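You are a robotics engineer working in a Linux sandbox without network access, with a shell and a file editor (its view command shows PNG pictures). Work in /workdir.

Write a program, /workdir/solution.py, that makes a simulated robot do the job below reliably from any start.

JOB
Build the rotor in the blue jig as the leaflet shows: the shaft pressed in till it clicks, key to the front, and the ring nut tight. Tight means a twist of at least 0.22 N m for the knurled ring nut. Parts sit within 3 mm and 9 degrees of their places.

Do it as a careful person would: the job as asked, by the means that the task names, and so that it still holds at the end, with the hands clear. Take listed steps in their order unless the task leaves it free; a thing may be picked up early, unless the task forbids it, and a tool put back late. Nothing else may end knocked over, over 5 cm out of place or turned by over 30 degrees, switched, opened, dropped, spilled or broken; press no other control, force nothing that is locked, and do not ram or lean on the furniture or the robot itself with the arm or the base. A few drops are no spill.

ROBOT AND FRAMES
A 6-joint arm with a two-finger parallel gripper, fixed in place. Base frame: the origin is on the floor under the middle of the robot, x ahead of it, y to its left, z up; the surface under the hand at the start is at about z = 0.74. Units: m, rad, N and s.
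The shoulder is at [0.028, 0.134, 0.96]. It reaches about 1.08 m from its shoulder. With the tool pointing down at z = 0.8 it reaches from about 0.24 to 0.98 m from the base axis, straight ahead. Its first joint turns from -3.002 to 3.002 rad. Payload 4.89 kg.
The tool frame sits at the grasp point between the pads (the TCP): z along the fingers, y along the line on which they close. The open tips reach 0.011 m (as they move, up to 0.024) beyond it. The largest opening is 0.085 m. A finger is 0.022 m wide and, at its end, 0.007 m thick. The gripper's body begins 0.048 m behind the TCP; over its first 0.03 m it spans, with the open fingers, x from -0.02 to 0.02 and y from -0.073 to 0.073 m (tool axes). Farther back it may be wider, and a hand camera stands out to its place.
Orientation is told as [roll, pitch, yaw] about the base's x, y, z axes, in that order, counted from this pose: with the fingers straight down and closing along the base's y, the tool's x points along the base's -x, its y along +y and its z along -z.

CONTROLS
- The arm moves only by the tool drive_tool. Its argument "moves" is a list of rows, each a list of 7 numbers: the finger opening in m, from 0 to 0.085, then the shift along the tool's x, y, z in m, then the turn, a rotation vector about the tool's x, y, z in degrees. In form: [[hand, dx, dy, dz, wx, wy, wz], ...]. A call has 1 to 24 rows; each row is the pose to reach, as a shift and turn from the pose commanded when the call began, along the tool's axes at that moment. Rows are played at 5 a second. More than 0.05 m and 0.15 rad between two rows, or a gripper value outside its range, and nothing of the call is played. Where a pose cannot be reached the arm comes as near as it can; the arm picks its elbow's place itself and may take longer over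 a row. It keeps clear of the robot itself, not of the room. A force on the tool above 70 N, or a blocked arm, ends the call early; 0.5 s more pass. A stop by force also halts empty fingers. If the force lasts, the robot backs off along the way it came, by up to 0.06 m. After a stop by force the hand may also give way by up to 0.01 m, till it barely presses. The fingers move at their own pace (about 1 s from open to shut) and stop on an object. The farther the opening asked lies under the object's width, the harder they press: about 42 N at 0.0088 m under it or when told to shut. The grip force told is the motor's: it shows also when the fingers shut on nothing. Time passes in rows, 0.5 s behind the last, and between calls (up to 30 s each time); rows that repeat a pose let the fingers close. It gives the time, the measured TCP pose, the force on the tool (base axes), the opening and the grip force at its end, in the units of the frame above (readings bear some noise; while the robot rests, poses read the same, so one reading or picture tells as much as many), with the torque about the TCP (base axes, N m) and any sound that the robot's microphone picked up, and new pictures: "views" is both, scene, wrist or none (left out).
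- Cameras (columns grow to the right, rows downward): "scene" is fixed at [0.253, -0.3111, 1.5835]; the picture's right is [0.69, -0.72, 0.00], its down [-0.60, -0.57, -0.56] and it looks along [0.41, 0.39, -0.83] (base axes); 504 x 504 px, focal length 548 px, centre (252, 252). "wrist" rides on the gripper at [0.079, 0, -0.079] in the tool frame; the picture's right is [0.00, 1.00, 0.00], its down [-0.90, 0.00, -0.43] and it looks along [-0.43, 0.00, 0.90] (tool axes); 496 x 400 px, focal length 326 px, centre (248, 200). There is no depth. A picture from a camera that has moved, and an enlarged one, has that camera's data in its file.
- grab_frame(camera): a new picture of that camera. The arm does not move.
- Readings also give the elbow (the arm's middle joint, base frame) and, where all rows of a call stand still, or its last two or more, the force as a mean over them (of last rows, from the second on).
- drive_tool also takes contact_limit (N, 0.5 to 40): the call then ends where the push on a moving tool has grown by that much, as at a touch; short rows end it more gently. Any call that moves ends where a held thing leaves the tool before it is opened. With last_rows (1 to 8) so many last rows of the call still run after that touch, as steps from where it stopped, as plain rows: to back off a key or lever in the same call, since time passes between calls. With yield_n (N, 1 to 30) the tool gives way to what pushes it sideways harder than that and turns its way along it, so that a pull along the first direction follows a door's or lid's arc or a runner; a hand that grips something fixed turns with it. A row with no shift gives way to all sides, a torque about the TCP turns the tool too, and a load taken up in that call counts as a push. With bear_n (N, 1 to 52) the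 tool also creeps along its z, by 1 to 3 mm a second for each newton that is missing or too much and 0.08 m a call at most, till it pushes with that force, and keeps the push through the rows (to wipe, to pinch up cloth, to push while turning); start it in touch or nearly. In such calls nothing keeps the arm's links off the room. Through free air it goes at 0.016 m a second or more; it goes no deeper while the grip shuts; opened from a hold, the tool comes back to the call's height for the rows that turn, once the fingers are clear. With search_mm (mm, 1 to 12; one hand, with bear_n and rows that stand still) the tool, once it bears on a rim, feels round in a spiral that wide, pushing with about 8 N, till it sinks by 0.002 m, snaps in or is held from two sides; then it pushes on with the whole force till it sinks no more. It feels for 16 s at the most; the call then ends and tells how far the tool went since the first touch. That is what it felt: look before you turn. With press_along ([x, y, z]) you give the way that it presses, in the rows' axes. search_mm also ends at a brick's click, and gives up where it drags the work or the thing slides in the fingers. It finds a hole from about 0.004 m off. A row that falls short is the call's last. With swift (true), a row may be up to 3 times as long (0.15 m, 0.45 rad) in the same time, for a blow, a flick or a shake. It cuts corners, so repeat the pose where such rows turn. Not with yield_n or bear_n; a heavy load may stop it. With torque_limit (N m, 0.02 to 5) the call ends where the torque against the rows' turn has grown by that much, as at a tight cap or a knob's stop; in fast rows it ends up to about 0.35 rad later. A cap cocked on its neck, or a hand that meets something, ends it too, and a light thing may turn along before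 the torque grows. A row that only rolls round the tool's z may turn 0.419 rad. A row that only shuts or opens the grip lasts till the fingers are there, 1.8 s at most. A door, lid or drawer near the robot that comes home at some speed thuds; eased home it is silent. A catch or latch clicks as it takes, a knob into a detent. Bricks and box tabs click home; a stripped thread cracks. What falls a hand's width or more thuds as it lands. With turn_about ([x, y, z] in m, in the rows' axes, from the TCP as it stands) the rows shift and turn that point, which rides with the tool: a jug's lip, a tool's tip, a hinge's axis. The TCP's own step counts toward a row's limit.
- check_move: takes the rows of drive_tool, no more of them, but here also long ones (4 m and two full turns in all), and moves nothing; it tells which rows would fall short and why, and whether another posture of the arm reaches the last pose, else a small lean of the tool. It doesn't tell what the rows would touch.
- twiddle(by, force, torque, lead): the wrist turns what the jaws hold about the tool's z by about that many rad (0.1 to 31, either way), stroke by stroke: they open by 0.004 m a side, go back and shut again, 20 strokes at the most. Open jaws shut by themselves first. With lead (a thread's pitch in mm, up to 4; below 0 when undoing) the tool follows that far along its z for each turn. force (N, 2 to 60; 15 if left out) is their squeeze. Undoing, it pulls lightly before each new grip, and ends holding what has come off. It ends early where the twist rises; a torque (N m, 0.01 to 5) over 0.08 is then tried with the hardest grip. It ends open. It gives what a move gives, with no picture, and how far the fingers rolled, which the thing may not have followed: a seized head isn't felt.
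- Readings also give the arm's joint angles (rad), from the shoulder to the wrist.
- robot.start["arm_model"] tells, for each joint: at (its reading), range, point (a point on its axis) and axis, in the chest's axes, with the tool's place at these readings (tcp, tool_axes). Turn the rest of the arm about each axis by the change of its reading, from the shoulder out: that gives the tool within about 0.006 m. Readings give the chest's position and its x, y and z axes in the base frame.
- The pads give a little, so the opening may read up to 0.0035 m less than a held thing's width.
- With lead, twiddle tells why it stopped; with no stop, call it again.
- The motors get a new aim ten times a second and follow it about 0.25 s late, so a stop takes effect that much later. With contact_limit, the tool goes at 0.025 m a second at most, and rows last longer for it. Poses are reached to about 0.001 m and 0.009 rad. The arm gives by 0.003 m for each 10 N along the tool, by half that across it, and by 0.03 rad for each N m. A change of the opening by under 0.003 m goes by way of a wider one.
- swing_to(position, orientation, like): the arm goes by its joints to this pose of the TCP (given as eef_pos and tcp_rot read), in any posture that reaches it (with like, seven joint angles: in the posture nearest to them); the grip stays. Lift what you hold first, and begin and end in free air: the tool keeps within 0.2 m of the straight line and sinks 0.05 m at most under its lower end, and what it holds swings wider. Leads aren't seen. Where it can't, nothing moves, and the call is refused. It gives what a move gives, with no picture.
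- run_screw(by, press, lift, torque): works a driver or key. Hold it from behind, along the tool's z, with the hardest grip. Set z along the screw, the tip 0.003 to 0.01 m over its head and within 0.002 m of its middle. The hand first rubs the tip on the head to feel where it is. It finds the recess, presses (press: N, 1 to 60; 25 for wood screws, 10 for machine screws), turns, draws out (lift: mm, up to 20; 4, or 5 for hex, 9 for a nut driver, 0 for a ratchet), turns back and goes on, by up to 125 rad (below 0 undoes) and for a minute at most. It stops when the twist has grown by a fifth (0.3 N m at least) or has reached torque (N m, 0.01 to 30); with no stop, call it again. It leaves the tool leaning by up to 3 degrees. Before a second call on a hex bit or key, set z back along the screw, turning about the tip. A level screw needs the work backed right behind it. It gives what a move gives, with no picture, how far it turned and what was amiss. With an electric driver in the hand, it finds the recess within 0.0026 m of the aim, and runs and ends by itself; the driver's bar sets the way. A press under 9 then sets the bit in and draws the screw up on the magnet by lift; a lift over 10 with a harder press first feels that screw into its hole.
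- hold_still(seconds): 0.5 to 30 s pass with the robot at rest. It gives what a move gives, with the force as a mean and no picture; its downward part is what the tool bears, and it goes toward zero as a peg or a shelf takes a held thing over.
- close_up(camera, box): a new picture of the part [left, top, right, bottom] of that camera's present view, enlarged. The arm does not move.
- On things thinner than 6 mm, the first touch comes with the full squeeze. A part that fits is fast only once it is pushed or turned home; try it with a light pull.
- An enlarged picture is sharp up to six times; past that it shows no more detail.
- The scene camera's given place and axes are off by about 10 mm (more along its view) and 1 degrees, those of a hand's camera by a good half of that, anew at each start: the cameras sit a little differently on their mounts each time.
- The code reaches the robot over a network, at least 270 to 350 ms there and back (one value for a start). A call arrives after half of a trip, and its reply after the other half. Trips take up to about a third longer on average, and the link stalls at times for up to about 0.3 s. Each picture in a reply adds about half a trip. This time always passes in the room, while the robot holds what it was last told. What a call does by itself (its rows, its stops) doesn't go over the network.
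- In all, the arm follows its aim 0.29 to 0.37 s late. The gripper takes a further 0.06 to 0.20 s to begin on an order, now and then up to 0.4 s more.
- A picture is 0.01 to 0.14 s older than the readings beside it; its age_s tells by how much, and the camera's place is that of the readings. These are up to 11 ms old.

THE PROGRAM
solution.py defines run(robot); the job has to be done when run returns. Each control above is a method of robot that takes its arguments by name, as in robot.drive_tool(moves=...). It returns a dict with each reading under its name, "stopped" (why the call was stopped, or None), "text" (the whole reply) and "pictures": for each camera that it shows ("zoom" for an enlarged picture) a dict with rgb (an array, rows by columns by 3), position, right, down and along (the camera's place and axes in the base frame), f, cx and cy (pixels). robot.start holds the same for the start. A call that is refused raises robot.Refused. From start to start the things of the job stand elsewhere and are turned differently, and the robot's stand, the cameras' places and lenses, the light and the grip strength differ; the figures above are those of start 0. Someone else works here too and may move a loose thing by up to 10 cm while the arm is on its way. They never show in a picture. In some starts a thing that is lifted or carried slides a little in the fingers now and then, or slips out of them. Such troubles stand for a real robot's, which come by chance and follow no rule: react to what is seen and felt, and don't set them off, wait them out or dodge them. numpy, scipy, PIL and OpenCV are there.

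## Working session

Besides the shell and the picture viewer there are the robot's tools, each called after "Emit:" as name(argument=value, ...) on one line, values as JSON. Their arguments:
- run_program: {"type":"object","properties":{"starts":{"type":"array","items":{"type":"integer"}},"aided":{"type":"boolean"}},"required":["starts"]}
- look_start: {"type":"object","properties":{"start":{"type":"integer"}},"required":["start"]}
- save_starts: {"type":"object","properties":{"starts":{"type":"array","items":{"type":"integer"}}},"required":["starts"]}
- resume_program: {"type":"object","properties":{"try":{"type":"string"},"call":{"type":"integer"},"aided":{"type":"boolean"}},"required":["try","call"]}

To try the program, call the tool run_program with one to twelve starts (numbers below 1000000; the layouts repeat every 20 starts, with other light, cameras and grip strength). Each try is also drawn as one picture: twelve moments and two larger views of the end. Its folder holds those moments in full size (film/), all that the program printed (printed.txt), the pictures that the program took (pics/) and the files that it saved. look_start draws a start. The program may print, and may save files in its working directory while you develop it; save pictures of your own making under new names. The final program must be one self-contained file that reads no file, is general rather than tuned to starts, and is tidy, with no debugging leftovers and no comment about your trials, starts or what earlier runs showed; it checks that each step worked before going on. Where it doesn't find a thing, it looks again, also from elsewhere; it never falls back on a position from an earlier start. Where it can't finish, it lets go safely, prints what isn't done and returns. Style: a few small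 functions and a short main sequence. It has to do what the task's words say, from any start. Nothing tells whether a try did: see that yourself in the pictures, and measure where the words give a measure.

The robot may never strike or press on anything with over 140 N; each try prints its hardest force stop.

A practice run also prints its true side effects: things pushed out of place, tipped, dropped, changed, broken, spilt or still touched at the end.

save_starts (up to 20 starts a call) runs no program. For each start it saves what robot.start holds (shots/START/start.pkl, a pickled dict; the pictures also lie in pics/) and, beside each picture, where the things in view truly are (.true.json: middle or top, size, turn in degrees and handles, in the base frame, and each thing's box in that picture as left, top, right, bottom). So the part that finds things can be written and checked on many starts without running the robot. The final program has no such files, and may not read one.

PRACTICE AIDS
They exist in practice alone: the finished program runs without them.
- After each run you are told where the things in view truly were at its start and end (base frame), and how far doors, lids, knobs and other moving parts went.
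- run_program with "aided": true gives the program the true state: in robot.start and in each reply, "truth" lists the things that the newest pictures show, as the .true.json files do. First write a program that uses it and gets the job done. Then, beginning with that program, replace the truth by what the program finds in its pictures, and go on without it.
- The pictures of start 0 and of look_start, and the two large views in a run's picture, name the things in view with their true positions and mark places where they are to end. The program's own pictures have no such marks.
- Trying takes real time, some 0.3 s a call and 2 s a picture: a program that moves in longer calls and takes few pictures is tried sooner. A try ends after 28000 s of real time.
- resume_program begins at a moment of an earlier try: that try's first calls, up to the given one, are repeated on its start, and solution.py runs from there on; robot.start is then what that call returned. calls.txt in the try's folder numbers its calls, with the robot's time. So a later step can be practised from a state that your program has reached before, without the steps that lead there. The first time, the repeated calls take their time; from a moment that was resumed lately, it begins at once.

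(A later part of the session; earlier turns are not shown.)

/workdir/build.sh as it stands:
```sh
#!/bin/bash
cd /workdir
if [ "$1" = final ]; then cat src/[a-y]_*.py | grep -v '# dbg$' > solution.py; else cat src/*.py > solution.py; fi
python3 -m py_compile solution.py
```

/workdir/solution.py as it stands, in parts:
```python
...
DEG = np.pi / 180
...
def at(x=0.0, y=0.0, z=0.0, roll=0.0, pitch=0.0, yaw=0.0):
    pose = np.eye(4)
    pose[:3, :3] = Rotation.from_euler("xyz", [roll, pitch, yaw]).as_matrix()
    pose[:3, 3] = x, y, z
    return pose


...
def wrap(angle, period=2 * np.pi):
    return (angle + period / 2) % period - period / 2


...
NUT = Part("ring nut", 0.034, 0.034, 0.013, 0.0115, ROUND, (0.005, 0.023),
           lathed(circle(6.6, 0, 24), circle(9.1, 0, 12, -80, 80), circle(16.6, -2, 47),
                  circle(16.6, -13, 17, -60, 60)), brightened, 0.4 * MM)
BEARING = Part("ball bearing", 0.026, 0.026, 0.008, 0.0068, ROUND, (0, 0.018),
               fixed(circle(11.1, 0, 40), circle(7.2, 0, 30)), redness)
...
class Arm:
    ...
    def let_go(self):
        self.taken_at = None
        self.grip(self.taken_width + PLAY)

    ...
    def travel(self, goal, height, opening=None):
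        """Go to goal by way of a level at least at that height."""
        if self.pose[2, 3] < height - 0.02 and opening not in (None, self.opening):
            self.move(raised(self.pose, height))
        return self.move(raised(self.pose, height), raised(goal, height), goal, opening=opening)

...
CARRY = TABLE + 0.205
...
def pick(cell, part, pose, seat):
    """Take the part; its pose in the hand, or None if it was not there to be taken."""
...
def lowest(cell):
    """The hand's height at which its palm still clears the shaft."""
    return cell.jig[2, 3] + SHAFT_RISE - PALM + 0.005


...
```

```bash
cd /workdir && cat src/f_find.py src/g_job.py src/z_dbg.py
```

```text
# ---------------------------------------------------------------- finding the parts

def turned(part, pose, step=4 * DEG):
    """The pose at every turn that makes a difference to the part."""
    return [pose @ at(yaw=a) for a in np.arange(0, part.period + DEG, step)]


def turned_toward(part, pose, other):
    """The pose, turned as near to the other's yaw as makes no difference to the part."""
    surplus = coords(pose)[5] - coords(other)[5]
    return pose @ at(yaw=wrap(surplus, part.period) - surplus)


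def has_colour(cell, view, shape, pose):
    """Whether the top face has the part's colour; only a magnet's plain outline needs this proof."""
    grid = np.mgrid[-0.2:0.2:7j, -0.2:0.2:7j].T * (shape.length, shape.width)
    face = view.sample(view.project(grid @ pose[:3, :2].T + pose[:3, 3]))
    red, green, _ = np.median(face, axis=(0, 1)) / np.median(cell.views[0].rgb, axis=(0, 1))
    dark_grey = red > 1.18 * green and face[..., 1].max() < 1.3 * np.median(view.rgb[..., 1])
    return shape.name != MAGNET.name or dark_grey


def fit_near(views, shape, foot, level):
    """The shape's best pose near foot, and its merit: lying level there, or else raised and tilted."""
    rises, tilts = ([0], np.zeros(1)) if level else (np.arange(0, 0.03, 0.004), np.arange(-32, 33, 8) * DEG)
    slopes, tilts = (tilts, tilts / 4) if shape.name == SHAFT.name else ([0], tilts)
    guesses = [guess @ at(pitch=slope) @ at(z=shape.height) for z, slope in product(rises, slopes)
               for guess in turned(shape, at(*foot) @ at(z=z), 8 * DEG)]
    pose, _ = match(views, shape, guesses, 0.015, MM)
    lifts, rolls = [0] if level else [0, -0.003, 0.003], [0] if shape in LYING_SHAFTS else tilts
    guesses = [pose @ at(z=z, roll=roll, pitch=pitch) for z, roll, pitch in product(lifts, rolls, tilts)]
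    pose, _ = match(views, shape, guesses, 0.004, 0.7 * MM)
    pose, share = locate(views, shape._replace(slop=0.6 * MM), turned(shape, pose), 0.0015, LYING if level else FREE)
    backed = [trace(view.toned(shape.tone), put(pose, shape.edges(view.eye_in(pose))), view.pixels(0.5 * MM, pose))[2]
              for view in views]
    merit = (share + np.concatenate(backed).mean()) / 2
    aloft = lean(pose) > 2 * DEG or pose[2, 3] - foot[2] - shape.height > 0.003
    return pose, merit if level else (merit - 0.08) * aloft


def inspect(cell, part, place):
    """Look at a place from two sides: the way the part lies there and its pose, or None.

    A pack has all the edges of an end ring, so it is fitted as well when a ring is sought.
    """
    shapes, views, fits = POSTURES[part.name] + [PACK] * (part is RING), [], []
    foot = np.r_[place, cell.jig[2, 3] + cell.stack if norm(place - cell.middle) < 0.03 else TABLE]
    for yaw in -50 * DEG, 50 * DEG:
        cell.arm.travel(at(*place, TRAVEL, yaw=yaw), TRAVEL, OPEN)
        views.append(cell.arm.look(foot + (0, 0, 0.01), max(shape.length for shape in shapes) / 2 + 0.02))
    for level in True, False:
        fits += [(shape, *fit_near(views, shape, foot, level)) for shape in shapes]
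        shape, pose, merit = max(fits, key=lambda fit: fit[2])
        log_inspect(views, part, foot, level, fits)  # dbg
        if merit > 0.9:
            break
    genuine = shape.name == part.name and all(has_colour(cell, view, shape, pose) for view in views)
    return (shape, pose) if merit > (0.68 if part is SHAFT else 0.78) and genuine else None


def find_loose(cell, part, place):
    """The part's pose once it stands upright and free on the table; it is set so if it lies otherwise."""
    spot = None
    for _ in range(ATTEMPTS):
        found = inspect(cell, part, place)
        if found is None:
            return None
        shape, pose = found
        if shape is SHAFT and lean(pose) < 2 * DEG:
            return find_shaft(cell, part, pose[:2, 3], pose[2, 3])
        cell.forget(place)
        level = lean(pose) < DEG and abs(pose[2, 3] - TABLE - shape.height) < MM
        if level and shape is part and gaps(pose[:2, 3], cell.obstacles()) > part.width / 2 + 0.012:
            return pose
        spot = free_spot(cell) if spot is None else spot
        along = turned_toward(shape, pose, spot)
        if level and shape is not part and norm((along - spot)[:2, 3]) < 0.03 and along[:3, 0] @ spot[:3, 0] > 0.94:
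            turn_up(cell, shape, along, spot)
            place = spot[:2, 3]
        else:
            place = relocate(cell, shape, pose, spot)
    return None


def key_shows(view, pose):
    """Whether the shaft's black key lies where the pose has it, and faces the camera enough to be measured."""
    x, y, _ = view.eye_in(pose)
    face = view.sample(view.project(put(pose, line((9.25, 0, -70), (9.25, 0, -40), 9))[None, :, :3]))
    return abs(np.arctan2(y, x)) < 53 * DEG and np.median(face) < 0.65 * np.median(view.rgb)


def find_shaft(cell, part, place, top=TABLE + STAND_HEIGHT + SHAFT_RISE):
    """The pose of the upright shaft, from the side on which its key shows."""
    guess = at(*place, top)
    for yaw in np.array([0, 65, 130, -65, -130]) * DEG:
        cell.arm.travel(at(*place, TRAVEL, yaw=yaw), TRAVEL, OPEN)
        view = cell.arm.look_at(part, guess, 0.012)
        for span in 0.016, 0.003:
            guesses = [at(*guess[:3, 3], yaw=yaw + np.pi + a) for a in np.arange(-64, 65, 4) * DEG]
            guess, share = locate([view], part, guesses, span, LYING)
        log_fit(view, part, guess, share, "find " + part.name)  # dbg
        if share > 0.6 and key_shows(view, guess):
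            return guess
        guess[:2, 3] = place
    return None


def tray_stripes(view, tray):
    """The dark stripes across the tray's middle line: where an upright magnet would have its top in each."""
    offsets = np.arange(-80, 81) * MM
    strip = np.array([[tray @ (x, y * MM, -0.002, 1) for x in offsets] for y in range(-5, 6)])[..., :3]
    level = gaussian_filter1d(np.percentile(view.sample(view.project(strip)).mean(2), 75, axis=0), 1.5)
    stripes, count = label(level < 0.55 * np.median(level))
    log(f"tray stripes {count} min {level.min():.0f} med {np.median(level):.0f}")  # dbg
    for k in np.setdiff1d(np.arange(1, count + 1), stripes[[0, -1]]):
        ends = offsets[stripes == k][[0, -1]] + np.array([1, -1]) * MAGNET.length / 2
        if level[stripes == k].min() < 0.41 * np.median(level):
            yield tray @ at(ends[np.argmax(abs(ends - view.eye_in(tray)[0]))])


def find_magnet(cell, part, place):
    """A magnet of the tray; one that does not stand true, or was missed before, is treated as a loose one."""
    def misses(pose):
        return sum(norm((grip - pose)[:2, 3]) < 0.015 for grip in cell.missed_grips)

    points = next(t for t in cell.things if t.place is place).points[:, :2]
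    along = np.linalg.svd(points - points.mean(0), full_matrices=False)[2][0]
    tray = at(*place, TABLE + TRAY_FLOOR + part.height, yaw=np.arctan2(along[1], along[0]) % np.pi)
    cell.arm.travel(raised(tray @ at(yaw=-np.pi / 2), TRAVEL), TRAVEL, OPEN)
    view = cell.arm.look(tray[:3, 3], 0.085)
    for guess in sorted(tray_stripes(view, tray), key=misses):
        pose, share = locate([view], MAGNET_IN_TRAY, [guess], 0.003, LYING)
        log_fit(view, MAGNET_IN_TRAY, pose, share, "find " + part.name)  # dbg
        if (share < 0.65 or misses(guess)) and (loose := find_loose(cell, part, guess[:2, 3])) is not None:
            return loose
        if share >= 0.65:
            return at(*pose[:3, 3], yaw=coords(tray)[5])
    return None


def likenesses(cell, shape, points):
    """The shape's best matches in the last survey round these points: score and place."""
    for tile in np.unique(np.round(points[:, :2] / 0.05), axis=0) * 0.05:
        view = min(cell.views, key=lambda view: norm(view.eye[:2] - tile))
        guesses = turned(shape, at(*tile, TABLE + shape.height + 0.003), 6 * DEG)
        pose, score = match([view.toned(dimmed if shape.name == MAGNET.name else plain)], shape, guesses, 0.027, MM)
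        if has_colour(cell, view, shape, pose):
            yield score, pose[:2, 3]


def likely_places(cell, part):
    """Where the last survey shows an unknown thing, or something like the part on or against other things.

    At the leaflet's foot only a clear match of a telling shape counts.
    """
    fringe = cell.walls[(cell.walls[:, 2] < TABLE + 0.045) & (norm(cell.walls[:, :2] - cell.middle, axis=1) < 0.35)]
    ranked, places = [(-1, place) for place in cell.places("other") + cell.places("stand") * (part is SHAFT)], []
    for shape in POSTURES[part.name]:
        hits = list(likenesses(cell, shape, points_of(cell.things)))
        if shape in (*LYING_SHAFTS, RING, PACK, NUT, BEARING):
            hits += [hit for hit in likenesses(cell, shape, fringe) if hit[0] > 0.65]
        ranked += enumerate(place for _, place in sorted(hits, key=lambda hit: -hit[0]))
    for _, place in sorted(ranked, key=lambda hit: hit[0]):
        if norm(place - cell.middle) > 0.03 and all(norm(place - other) > 0.02 for other in places):
            places.append(place)
    log("likely", (np.array(places[:9]) * 1000).round().tolist())  # dbg
    return places[:9]


def find(cell, part):
    """The pose of such a part, ready to be picked; the table is searched anew if none is where it was."""
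    kind, finder = {SHAFT.name: ("stand", find_shaft), MAGNET.name: ("tray", find_magnet)}.get(
        part.name, (part.name, find_loose))
    for shift in None, 0, -0.08, 0.08:
        if shift is not None:
            cell.survey(shift)
        for place in sorted(cell.places(kind), key=lambda place: norm(place - cell.middle)):
            if (pose := finder(cell, part, place)) is not None:
                return pose
        for place in [] if shift is None else likely_places(cell, part):
            if (pose := find_loose(cell, part, place)) is not None:
                return pose
    raise Unfinished(f"no {part.name} was found")


# ---------------------------------------------------------------- picking and carrying

def grip_pose(cell, part, pose, seat):
    """How to take the part so that the hand has room and the wrist can turn it onto its seat."""
    yaw, base = coords(pose)[5], from_above(part, at(*pose[:3, 3]))
    if part is SHAFT:
        return base @ at(yaw=np.clip(wrap(yaw + np.pi), -105 * DEG, 105 * DEG))
    if part is MAGNET:
        at_seat = wrap(coords(seat)[5], np.pi)
        return base @ at(yaw=at_seat + wrap(yaw - at_seat, np.pi))
    turn, obstacles = wrap(coords(seat)[5] - yaw, part.period), cell.obstacles()
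    choices = [a for a in np.arange(-115, 116, 5) * DEG if abs(wrap(a + turn)) < 116 * DEG]
    return base @ at(yaw=max(choices, key=lambda a: clearance(base @ at(yaw=a), part.width + PLAY, obstacles)
                             - 0.001 * (a ** 2 + wrap(a + turn) ** 2)))


def pick(cell, part, pose, seat):
    """Take the part; its pose in the hand, or None if it was not there to be taken."""
    arm = cell.arm
    model, proof = (MAGNET_IN_TRAY, 0.65) if part is MAGNET else (part, 0.5)
    hand = grip_pose(cell, part, pose, seat)
    log(f"grip {fmt(hand)} clearance {clearance(hand, part.width + PLAY, cell.obstacles()):.3f}")  # dbg
    arm.travel(at(z=part.grip + 0.012) @ hand, TRAVEL, part.width + PLAY)
    view = arm.look_at(part, pose)
    now, share = locate([view], model, [pose], 0.0015, LYING)
    log_fit(view, model, now, share, "near " + part.name)  # dbg
    reached = share > proof and arm.shift(*arm.miss(now @ inv(pose) @ hand), step=0.005, contact_limit=8)
    if not (reached and arm.take(part.width)):
        cell.missed_grips.append(hand)
        return None
    held = inv(arm.pose) @ now
    held[1, 3] = 0
    return held


def in_hand(arm, part, held):
    """The part's present pose in the hand, or None if it has shifted too far to be fitted."""
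    view = arm.look_at(part, arm.pose @ held)
    model, span, spread = (MAGNET_IN_HAND, 0, SAGGING) if part is MAGNET else (part, 0.004, FREE)
    pad = at(z=part.grip / 2 - tip_depth(part.width))
    slides = [at(z=-drop * MM) @ pad @ at(pitch=tilt * DEG) @ inv(pad)
              for drop in range(-2, 13, 2) for tilt in range(-16, 17, 2)]
    for guesses in [view.hand @ held], [view.hand @ slide @ held for slide in slides]:
        pose, share = locate([view], model, guesses, span, spread)
        log_fit(view, model, pose, share, f"held {part.name} {fmt(inv(view.hand) @ pose)} was {fmt(held)}")  # dbg
        if share > 0.75:
            break
    return inv(view.hand) @ pose if share > 0.6 else None


# ---------------------------------------------------------------- feeding a part onto its seat

def over(cell, part, seat):
    """The part's pose over its seat, clear of the shaft."""
    return raised(seat, cell.jig[2, 3] + (0 if part is SHAFT else SHAFT_RISE) + part.height + 0.006)


def lowest(cell):
    """The hand's height at which its palm still clears the shaft."""
    return cell.jig[2, 3] + SHAFT_RISE - PALM + 0.005


def clicked(arm, part=SHAFT):
    return part is SHAFT and bool(re.search("snap|click", arm.heard))


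def feed(cell, part, seat, held, search):
    """Lower the held part as far toward its seat as the hand can go; False if it is caught on the way."""
    arm, mouth = cell.arm, over(cell, part, seat)
    if part is MAGNET:
        mouth, seat = at(z=MAGNET.height + 0.005) @ seat, at(z=MAGNET.grip + 0.006) @ seat
    arm.move(over(cell, part, seat) @ inv(held), mouth @ inv(held))
    arm.trim(mouth @ inv(held), (held @ (0, 0, -part.height, 1))[:3])
    log("at mouth", arm.miss(mouth @ inv(held), (held @ (0, 0, -part.height, 1))[:3]) * 1000)  # dbg
    floor = max((seat @ inv(held))[2, 3], lowest(cell))
    slack = {SHAFT.name: 0.008, NUT.name: 0.016}.get(part.name, 0.003)
    arm.heard = ""
    arm.shift(z=floor - 0.002 - arm.pose[2, 3], step=0.003, contact_limit=10)
    log(f"short by {1000*(arm.pose[2,3]-floor):.1f}", arm.miss(mouth @ inv(held), (held @ (0, 0, -part.height, 1))[:3]) * 1000)  # dbg
    if search and arm.pose[2, 3] - floor > slack and not clicked(arm, part):
        arm.shift(rest=2, bear_n=12, search_mm=4)
        log(f"searched, short by {1000*(arm.pose[2,3]-floor):.1f}", arm.reply["text"])  # dbg
    return arm.pose[2, 3] - floor < slack or clicked(arm, part)


def press_home(cell):
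    """Push the shaft harder by steps; True once its click was heard."""
    for _ in range(3):
        if not clicked(cell.arm):
            cell.arm.shift(z=-0.008, step=0.002, contact_limit=14)
    return clicked(cell.arm)


def wring(arm, hand, **guard):
    """One brisk stroke on the nut with the hardest grip; True if it stops by torque or ends on a firm twist."""
    arm.move(hand, rest=1)
    arm.trim(hand, (0, 0, 0))
    arm.grip(0)
    arm.read(arm.robot.drive_tool(moves=[[0, 0, 0, 0, 0, 0, 22 * k] for k in range(1, 9)], **guard))
    resisted = "torque" in arm.stopped or arm.reply["moment"][2] > FIRM
    log("wring", guard, resisted, arm.reply["moment"][2])  # dbg
    arm.let_go()
    return resisted


def tighten(cell):
    """Run the nut down till it resists the twist asked for, then work it firm.

    A stop by torque lets the wrist spring back and ease the nut, so the last strokes run to their end.
    """
    arm = cell.arm
    hand = at(*cell.middle, cell.jig[2, 3] + cell.stack + 0.0055 + tip_depth(NUT.width), yaw=88 * DEG)
    for _ in range(ATTEMPTS):
        arm.read(arm.robot.twiddle(by=11, force=15, torque=TIGHT, lead=THREAD_PITCH))
        arm.let_go()
        if all(wring(arm, hand, torque_limit=TIGHT) for _ in range(2)):
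            for _ in range(6):
                if wring(arm, hand):
                    break
            return True
        arm.move(hand, rest=1)
    raise Unfinished("the ring nut did not come tight")


def bring(cell, part, pose, seat):
    """Pick the part up, feed it onto its seat, make it fast and let go; False if that did not come about."""
    arm = cell.arm
    held = pick(cell, part, pose, seat)
    if held is None:
        return False
    seat = turned_toward(part, seat, held)
    height = (over(cell, part, seat) @ inv(held))[2, 3]
    arm.travel(over(cell, part, seat) @ inv(held), height + 0.01)
    for attempt in range(3):
        held = in_hand(arm, part, held)
        if held is None:
            break
        make_fast = {SHAFT.name: press_home, NUT.name: tighten}.get(part.name, lambda cell: True)
        if feed(cell, part, seat, held, search=attempt > 0) and make_fast(cell):
            arm.let_go()
            return True
        arm.move(raised(arm.pose, height), step=0.005, contact_limit=20)
    set_down(arm, arm.taken_at)
    return False


# ---------------------------------------------------------------- the steps and their checks

def attempt(cell, part, pose, seat):
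    """One go at fitting a part, or at laying a cocked one back on the table; it ends with the hand over the seat."""
    done = False
    with suppress(Slipped):
        if pose is not None and lean(pose) > 5 * DEG:
            relocate(cell, part, pose, free_spot(cell))
        else:
            done = bring(cell, part, find(cell, part) if pose is None else pose, seat)
    cell.arm.travel(at(*seat[:2, 3], TRAVEL), TRAVEL)
    return done


def onto_axis(view, pose, seat):
    """A pose close to the seat's axis, moved onto it along the line of sight, where a fit is least sure."""
    ray, offset = pose[:3, 3] - view.eye, (seat - pose)[:2, 3]
    return at(*ray * (offset @ ray[:2]) / (ray[:2] @ ray[:2])) @ pose if norm(offset) < 0.002 else pose


def caught(view, model, seat, room):
    """The best fit of a part that hangs up to room above its seat, turned or tilted; and its share."""
    tilts = np.arange(-18, 19, 6) * DEG
    poses = turned(model, seat) + [seat @ at(roll=roll, pitch=pitch) for roll, pitch in product(tilts, tilts)]
    pose, _ = match([view], model, [at(z=z) @ pose for z in np.arange(0, room, 0.003) for pose in poses], 0.003)
    pose, _ = locate([view], model, turned(model, pose), MM, FREE)
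    return locate([view], model, turned(model, pose), MM, FREE)


def on_jig(cell, part, seat):
    """The part's pose on its seat or caught above it, or None if it is not on the jig."""
    model = part if part is SHAFT else only(part, beside_shaft)
    view = cell.arm.look_at(part, at(z=0.01) @ seat, 0.012)
    pose, share = locate([view], model, [seat], MM, LEVEL)
    log_fit(view, model, pose, share, f"seated {part.name} " + fmt(inv(seat) @ pose))  # dbg
    if share < 0.6:
        room = max((over(cell, part, seat) - seat)[2, 3] - 0.02, 0.021)
        pose, share = caught(view, model, seat, room)
        log_fit(view, model, pose, share, f"seated {part.name} " + fmt(inv(seat) @ pose))  # dbg
    return onto_axis(view, pose, seat) if share >= 0.6 and pose[2, 3] > seat[2, 3] - 0.003 else None


def fit(cell, part, height):
    """Fit a part with its top at that height over the jig; its pose there."""
    seat, pose = cell.jig @ at(z=height), None
    for _ in range(ATTEMPTS):
        done = attempt(cell, part, pose, seat)
        pose = on_jig(cell, part, seat)
        if pose is None:
            cell.survey()
        elif pose[2, 3] - seat[2, 3] < 0.003 and lean(pose) < 5 * DEG and (done or part is not SHAFT):
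            return pose
        elif done and part in (SHAFT, NUT):
            break
    raise Unfinished(f"the {part.name} does not sit in its place")


def fit_shaft(cell):
    fit(cell, SHAFT, SHAFT_RISE)
    cell.stack = COLLAR


def stack(cell, part):
    cell.top = fit(cell, part, cell.stack + part.height)
    cell.stack += part.height


def stack_pack(cell):
    """Stack a pack and turn it square within its key's play, so that the slots of both packs line up."""
    stack(cell, PACK)
    arm, seat = cell.arm, cell.jig @ at(z=cell.stack)
    hand = raised(from_above(PACK, at(*seat[:3, 3])), lowest(cell) - 0.002)
    for _ in range(3):
        turn = coords(inv(cell.top) @ seat)[5]
        if abs(turn) < 2 * DEG:
            return
        log("square", turn / DEG)  # dbg
        arm.move(hand, opening=PACK.width + PLAY, step=0.005, contact_limit=8)
        arm.trim(hand, (0, 0, 0))
        arm.grip(0)
        arm.shift(yaw=turn, rest=1)
        arm.grip(PACK.width + PLAY)
        arm.move(raised(hand, TRAVEL))
        cell.top = on_jig(cell, PACK, seat)
        if cell.top is None:
            raise Unfinished("a lamination pack does not sit in its place")


def in_slot(cell, slot):
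    """Whether the slot's rim lies open to view, and whether a magnet's end shows in it between two dark gaps."""
    view = cell.arm.look_at(SLOT_RIM, slot)
    rim, share = locate([view], SLOT_RIM, [slot], MM, LYING)
    across = np.array([[rim @ (x * MM, y * MM, -MM, 1) for x in np.linspace(-2.6, 2.6, 27)] for y in range(-6, 7, 2)])
    level = view.sample(view.project(across[..., :3])).mean(2) + 3
    ridge = level[:, 11:16].mean(1) / np.maximum(level[:, :7].min(1), level[:, -7:].min(1))
    log_fit(view, SLOT_RIM, rim, share, f"slot ridge {np.sort(ridge)[1]:.1f} rim " + fmt(inv(slot) @ rim))  # dbg
    return share > 0.8, np.sort(ridge)[1] > 2


def push_flush(cell, slot):
    """Push a magnet that stands proud down into its slot with the shut finger tips."""
    arm = cell.arm
    hand = at(*slot[:2, 3], slot[2, 3] + tip_depth(0), yaw=wrap(coords(slot)[5], np.pi))
    arm.travel(at(z=MAGNET.height) @ hand, TRAVEL, 0)
    arm.move(hand, step=0.003, contact_limit=10)


def fit_magnet(cell, slot):
    slot = at(*cell.middle, cell.jig[2, 3] + cell.stack, yaw=coords(cell.top)[5]) @ slot
    for _ in range(ATTEMPTS):
        done = attempt(cell, MAGNET, None, at(z=-MM) @ slot)
        flush, filled = in_slot(cell, slot)
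        if not flush:
            with suppress(Slipped):
                if done or find_loose(cell, MAGNET, slot[:2, 3]) is None:
                    push_flush(cell, slot)
            cell.arm.travel(at(*slot[:2, 3], TRAVEL), TRAVEL, MAGNET.width + PLAY)
            flush, filled = in_slot(cell, slot)
        if flush and (done or filled):
            return
        if done:
            break
        cell.survey()
    raise Unfinished("a magnet does not sit in its slot")


def withdraw(arm):
    """Set down whatever is still held and take the open hand well clear."""
    with suppress(Slipped, arm.robot.Refused):
        if arm.taken_at is not None:
            set_down(arm, arm.taken_at)
    arm.taken_at = None
    arm.grip(arm.width + PLAY)
    arm.travel(raised(arm.pose, TRAVEL + 0.1), TRAVEL + 0.1, OPEN)


def run(robot):
    cell = Cell(robot)
    steps = [("find the jig", calibrate), ("shaft", fit_shaft), ("lower end ring", stack, RING),
             ("lower pack", stack_pack), ("upper pack", stack_pack),
             *[(f"magnet {k + 1}", fit_magnet, slot) for k, slot in enumerate(SLOTS)],
             ("upper end ring", stack, RING), ("ring nut", stack, NUT), ("ball bearing", stack, BEARING)]
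    try:
        while steps:
            _, step, *arguments = steps[0]
            step(cell, *arguments)
            steps.pop(0)
        print("The rotor is built.")
    except Exception as problem:
        log(__import__("traceback").format_exc())  # dbg
        print(f"Stopped: {problem}. Not done: {', '.join(step[0] for step in steps)}.")
    withdraw(cell.arm)


np.set_printoptions(precision=2, suppress=True, linewidth=200)
DBG = {"n": 0, "blobs": False, "truth": [], "file": open("log.txt", "w")}
def log(*text): print(*text, file=DBG["file"], flush=True)
def fmt(p): return str(np.round(coords(p) / np.r_[[MM] * 3, [DEG] * 3], 1).tolist())
def log_reply(arm):
    r = arm.reply
    known = ("t", "eef_pos", "tcp_rot", "force", "moment", "grip_width", "grasp_force", "joint angles", "elbow", "chest position", "chest axes", "text", "pictures", "truth", "arm_model", "stopped", "joints allow a turn about the tool's z of", "mean force")
    extra = {k: v for k, v in r.items() if k not in known and not k.startswith("stopped")}
    log(f"   t={r['t']} {fmt(arm.pose)} F{r['force']} M{r['moment']} w={1000*r['grip_width']:.1f} g={r['grasp_force']}", (r["stopped"] or "")[:90], extra or "")
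def log_view(arm, view, reply):
    DBG["truth"] = reply.get("truth") or []
    if isinstance(DBG["truth"], dict): DBG["truth"] = DBG["truth"].get("things", [])
    view.truth = DBG["truth"]
def log_blob(kind, place, size, fill, tint, light):
    if DBG["blobs"]: log("blob", kind, (place * 1000).round(), (size * 1000).round(), round(fill, 2), np.median(tint, axis=0), np.percentile(light, [10, 50, 90]))
import pickle
def keep(path, view, **more):
    v = copy(view); v.rgb = cv2.imencode(".png", view.rgb.clip(0, 255).astype(np.uint8))[1]
    pickle.dump(dict(view=vars(v), **more), open(path + ".pkl", "wb"))
def log_things(cell, views):
    DBG["s"] = DBG.get("s", 0) + 1
    for k, v in enumerate(views): keep(f"survey{DBG['s']:02d}_{k}", v, truth=getattr(v, "truth", None))
    log("things", DBG["s"], [(t.kind, (t.place * 1000).round().astype(int).tolist()) for t in cell.things])
def log_fit(view, part, pose, share, name, save=True):
    DBG["n"] += save
    true = ""
    try:
        near = [t for t in DBG["truth"] if "centre" in t and any(w in name and w in t["name"] for w in ("shaft", "end ring", "pack", "magnet", "nut", "bearing"))]
        if near:
            t = min(near, key=lambda t: norm(np.array(t["centre"]) - pose[:3, 3]))
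            true = f" TRUE {(np.array(t['centre']) * 1000).round(1).tolist()} top {t['foot_top_z'][1] * 1000:.0f} yaw {t['yaw']} tilt {t['tilt']}"
    except Exception as e:
        true = repr(e)
    text = f"fit{DBG['n']:03d} {name}: {fmt(pose)} share {share:.2f}{true}"
    log(text)
    if save: keep(f"fit{DBG['n']:03d}", view, pose=pose, share=share, name=name, line=text, edges=put(pose, part.edges(view.eye_in(pose))))
def log_inspect(views, part, foot, level, fits):
    shape, pose, share = max(fits, key=lambda fit: fit[2])
    k = [f[0] is shape for f in fits].index(True)
    log_fit(views[0], shape, pose, share, f"inspect {part.name} level={level} posture {k} of {[round(float(f[2]), 2) for f in fits]}")
    if level: keep(f"side{DBG['n']:03d}", views[1], pose=pose, part=part.name, foot=foot, edges=put(pose, shape.edges(views[1].eye_in(pose))))
```

```bash
cd /workdir && cat harness/inject3.py; cat t96.py; cat sumlog.sh; cat t93.py t94.py
```

```text
import random
class Dropper:
    """Practice only: opens the fingers in mid-carry."""
    def __init__(self, robot):
        self.robot, self.armed, self.rng = robot, False, random.Random(int(abs(float(np.sum(robot.start["pictures"]["wrist"]["rgb"], dtype=np.int64)))))
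    def __getattr__(self, name):
        return getattr(self.robot, name)
    def drive_tool(self, moves, **kw):
        if self.armed and len(moves) > 5 and moves[0][0] == 0 and "contact_limit" not in kw and moves[1][3] < -0.01:
            self.armed = False
            k = self.rng.randint(*ROWS(len(moves)))
            rows = [list(r) for r in moves[:k + 4]]
            for r in rows[k:]:
                r[0] = self.width + 0.012
            reply = dict(self.robot.drive_tool(moves=rows))
            reply["stopped"] = "the held thing left the tool (INJECTED at row %d of %d)" % (k, len(moves))
            return reply
        reply = self.robot.drive_tool(moves=moves, **kw)
        self.width = reply["grip_width"]
        return reply

ROWS = lambda n: (1, n - 1)
QUOTA = {p.name: 1 for p in (SHAFT, RING, PACK, MAGNET, NUT, BEARING)}
_pick, _run = pick, run
def pick(cell, part, pose, seat):
    held = _pick(cell, part, pose, seat)
    if held is not None and QUOTA.get(part.name, 0) > 0:
        QUOTA[part.name] -= 1
        cell.arm.robot.armed = True
    return held
def run(robot):
    _run(Dropper(robot))
from dev import *
import dev, types
class C: pass
c=Cell.__new__(Cell); c.jig=at(0.73,-0.01,0.778,yaw=np.pi); c.middle=c.jig[:2,3]; c.walls=np.zeros((0,3)); c.missed_grips=[]; c.arm=None
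g=np.mgrid[-0.045:0.046:0.0045,-0.065:0.066:0.0045].reshape(2,-1).T+c.middle
c.things=[Thing('jig',c.middle,np.c_[g,np.full(len(g),TABLE+0.011)])]
def move_over(arm,width,start,end):
    print('   yaw %.0f'%np.degrees(coords(start)[5]),'tcp-axis %.1f'%(1000*norm(start[:2,3]-c.middle)),'x·toward %.2f'%(start[:2,0]@(c.middle-start[:2,3])/norm(start[:2,3]-c.middle)),end=';'); return False
dev.move_over=move_over
for part,stack in (BEARING,0.071),(NUT,0.058):
    c.stack=stack
    for d,a in (44,-90),(48,-90),(55,90),(48,120),(50,-50),(45,0),(45,180),(60,135):
        c.missed_grips=[]
        pose=at(*(c.middle+d*MM*np.array([np.cos(a*DEG),np.sin(a*DEG)])),TABLE+0.0104+part.height)
        print(part.name,d,a,end=': ')
        for _ in range(3): relocate(c,part,pose,at(0.58,0.1,TABLE,yaw=90*DEG))
        print()
#!/bin/bash
# short digest of runs' logs
for d in "$@"; do echo "== $d"; grep -E "^(MISSED|short|searched|wring|SLIPPED|relocate|turn up|likely|things)|fit.* (inspect|slot|seated)|heard" $d/log.txt | sed -E "s/np.float64//g" | awk '
/^short/{printf "s%s ", $3; next}
/^searched/{printf "SEARCH%s ", $4; next}
/slot ridge/{printf "[ridge %s sh %s] ", $4, $NF; next}
/^wring/{printf "w%s/%s ", substr($(NF-1),1,1), $NF; next}
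/heard/{n=split($0,a,"heard"); gsub(/[:}\047]/,"",a[2]); printf "<%s> ", a[2]; next}
/^things/{printf "SURVEY "; next}
/^likely/{printf "LIKELY "; next}
/^relocate/{printf "RELOC "; next}
/^MISSED/{printf "MISSED "; next}
/^turn up/{printf "TURNUP "; next}
/^SLIPPED/{printf "%s ", $0; next}
/ seated /{printf "(seat %s) ", $NF; next}
/ inspect /{match($0,/posture [0-9]/); printf "\n  %s %s %s p%s %s ", $1, $3, ($0~/level=True/?"L":"T"), substr($0,RSTART+8,1), $NF; next}
'; echo; done
import glob, json
from PIL import Image, ImageDraw
W,H=124,100
sheet=Image.new('RGB',(W*12+10,H*6))
for n,s in enumerate(range(105,117)):
    fs=[f for f in sorted(glob.glob(f'runs/039_start{s}/pics/*zoom.json')) if json.load(open(f))['position'][2]>0.985]
    top=max(json.load(open(f))['f'] for f in fs)
    fs=[f for f in fs if json.load(open(f))['f']>0.93*top]
    print(s,[f.split('/')[-1][:3] for f in fs])
    for k,f in enumerate(fs[-6:]):
        p=((n%2)*(6*W+10)+k*W,(n//2)*H)
        sheet.paste(Image.open(f[:-4]+'png').convert('RGB').resize((W,H),Image.LANCZOS),p)
        ImageDraw.Draw(sheet).text((p[0]+2,p[1]+2),f"{s}/{f.split('/')[-1][:3]}",fill=(255,255,0))
sheet.save('v/slots_final.png')
import glob, sys
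from PIL import Image, ImageDraw
s,lo,hi,out=sys.argv[1],int(sys.argv[2]),int(sys.argv[3]),sys.argv[4]
fs=[f for f in sorted(glob.glob(f'runs/039_start{s}/pics/*.png')) if lo<=int(f.split('/')[-1][:3])<=hi]
W,H,C=150,121,10
sheet=Image.new('RGB',(W*C,H*((len(fs)+C-1)//C)))
for k,f in enumerate(fs):
    p=(k%C*W,k//C*H)
    sheet.paste(Image.open(f).convert('RGB').resize((W,H),Image.LANCZOS),p)
    ImageDraw.Draw(sheet).text((p[0]+2,p[1]+2),f.split('/')[-1][:3],fill=(255,255,0))
sheet.save(out); print(len(fs))
```

```bash
cd /workdir && python3 - <<'E'
import pickle,glob
s=pickle.load(open('shots/0/start.pkl','rb'))
print(s['arm_model'])
print([k for k in s])
print(s['text'][-900:])
E
grep -h "^mount" runs/03[0-7]*/log.txt | sed -E 's/.*jig (\[[^]]*\]).*/\1/' | awk -F'[][,]' '{printf "%d %d %d\n",$2,$3,$7}' | sort -u | awk 'NR%3==0' | head -40; cat dev.py | head -40
```

```text
{'at': [0.23091, -0.07767, 0.0, 2.01394, 1.93627, 1.5708, 0.23091], 'range': [[-2.96706, 2.96706], [-1.65806, 1.95477], [0.0, 0.0], [0.03491, 2.86234], [-1.15192, 4.76475], [-2.96706, 2.96706], [-3.05433, 3.05433]], 'point': [[0.06, 0.0, 0.0], [0.0284, 0.1343, 0.0], [0.0284, 0.1343, 0.0], [0.0263, -0.0007, 0.4237], [0.3827, 0.083, 0.2836], [0.3536, 0.2067, 0.2836], [0.451, 0.2296, 0.1836]], 'axis': [[0.0, 0.0, 1.0], [-0.2288, 0.9735, 0.0], [0.0, 0.0, 0.0], [-0.2288, 0.9735, 0.0], [0.2288, -0.9735, 0.0], [-0.9735, -0.2288, -0.0001], [0.0001, 0.0, -1.0]], 'slides': [False, False, False, False, False, False, False], 'tcp': [0.451, 0.2296, 0.0416], 'tool_axes': [[-1.0, 0.0, -0.0001], [0.0, 1.0, 0.0], [0.0001, 0.0, -1.0]]}
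['stopped', 'text', 't', 'eef_pos', 'tcp_rot', 'force', 'moment', 'grip_width', 'grasp_force', 'joint angles', 'elbow', 'chest position', 'chest axes', 'pictures', 'arm_model']
t: 0.0
eef_pos: [0.4508, 0.2295, 1.0017]
tcp_rot: [0.0, 0.0, 0.0]
force: [0.7, 0.0, -0.4]
moment: [0.01, 0.03, -0.03]
grip_width: 0.0854
grasp_force: 0.0
joint angles: [0.23, -0.079, 0.0, 2.014, 1.936, 1.571, 0.23]
elbow: [0.0224, -0.0019, 1.3856]
chest position: [0.0, -0.0, 0.96]
chest axes: [[1.0, 0.0, 0.0], [0.0, 1.0, 0.0], [0.0, 0.0, 1.0]]
579 -10 -180
579 -9 -179
580 -109 -179
580 90 -179
629 39 -179
630 -59 -179
679 -10 -179
679 -9 -179
679 40 -179
680 39 -179
729 -8 -179
730 40 -180
import json,glob,pickle,sys,time
from PIL import Image
exec(''.join(open(f).read() for f in sorted(glob.glob('/workdir/src/*.py'))))
np.set_printoptions(precision=3,suppress=True,linewidth=160)
def pic(path):
    d=json.load(open(path[:-4]+'.json')); d['rgb']=np.array(Image.open(path).convert('RGB')); return d
def draw(v,E,k=1):
    im=cv2.resize(v.rgb.clip(0,255).astype(np.uint8),None,fx=k,fy=k,interpolation=cv2.INTER_CUBIC)
    for u in v.project(E[:,:3]): cv2.circle(im,tuple(np.round(((u+.5)*k-.5)*8).astype(int).tolist()),8,(255,0,0),-1,cv2.LINE_AA,3)
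    return im
def show(ims,cols,out='v/a.png',scale=1):
    if scale!=1: ims=[cv2.resize(np.clip(i,0,255).astype(np.uint8),None,fx=scale,fy=scale,interpolation=cv2.INTER_AREA) for i in ims]
    h=max(i.shape[0] for i in ims);w=max(i.shape[1] for i in ims);rows=(len(ims)+cols-1)//cols
    M=np.zeros((h*rows,w*cols,3),np.uint8)
    for k,i in enumerate(ims): M[(k//cols)*h:(k//cols)*h+i.shape[0],(k%cols)*w:(k%cols)*w+i.shape[1]]=np.clip(i,0,255)
    cv2.imwrite(out,M[...,::-1])
def unkeep(path):
    d=pickle.load(open(path,'rb')); v=View.__new__(View); v.__dict__.update(d['view']); v.rgb=cv2.imdecode(v.rgb,1).astype(np.float32); d['view']=v; d['file']=path
    if ' was ' in d.get('name',''):
        d['was']=at(*np.array(eval(d['name'].split(' was ')[1]))*np.r_[[MM]*3,[DEG]*3])
    return d
def load_run(run,key=''):
    out=[unkeep(f) for f in sorted(glob.glob(f'/workdir/runs/{run}/fit*.pkl'))]
    return [d for d in out if d['name'].startswith(key)]
```

```bash
cd /workdir && cat > harness/plate.py <<'E'

import random
QUOTA = {NUT.name: 1, BEARING.name: 1}
_bring, _run = bring, run
def bring(cell, part, pose, seat):
    """Practice only: lets the part fall beside the rotor."""
    if not QUOTA.get(part.name):
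        return _bring(cell, part, pose, seat)
    arm = cell.arm
    held = pick(cell, part, pose, seat)
    if held is None:
        return False
    QUOTA[part.name] = 0
    a, d = RNG.uniform(-180, 180) * DEG, 0.031 + part.width / 2 + RNG.uniform(0, 0.01)
    yaw = wrap(a, np.pi)
    place = cell.middle + d * np.array([np.cos(a), np.sin(a)])
    outward = abs(wrap(a)) > 90 * DEG
    log(f"INJECT {part.name} angle {a / DEG:.0f} d {d * 1000:.0f}")
    arm.travel(at(*place, lowest(cell) + 0.003, yaw=yaw), CARRY)
    arm.let_go()
    raise Slipped
def run(robot):
    global RNG
    RNG = random.Random(int(abs(float(np.sum(robot.start["pictures"]["wrist"]["rgb"], dtype=np.int64)))))
    _run(robot)
E
./build.sh && cat harness/plate.py >> solution.py && python3 -m py_compile solution.py && echo ok
```

```text
ok
```

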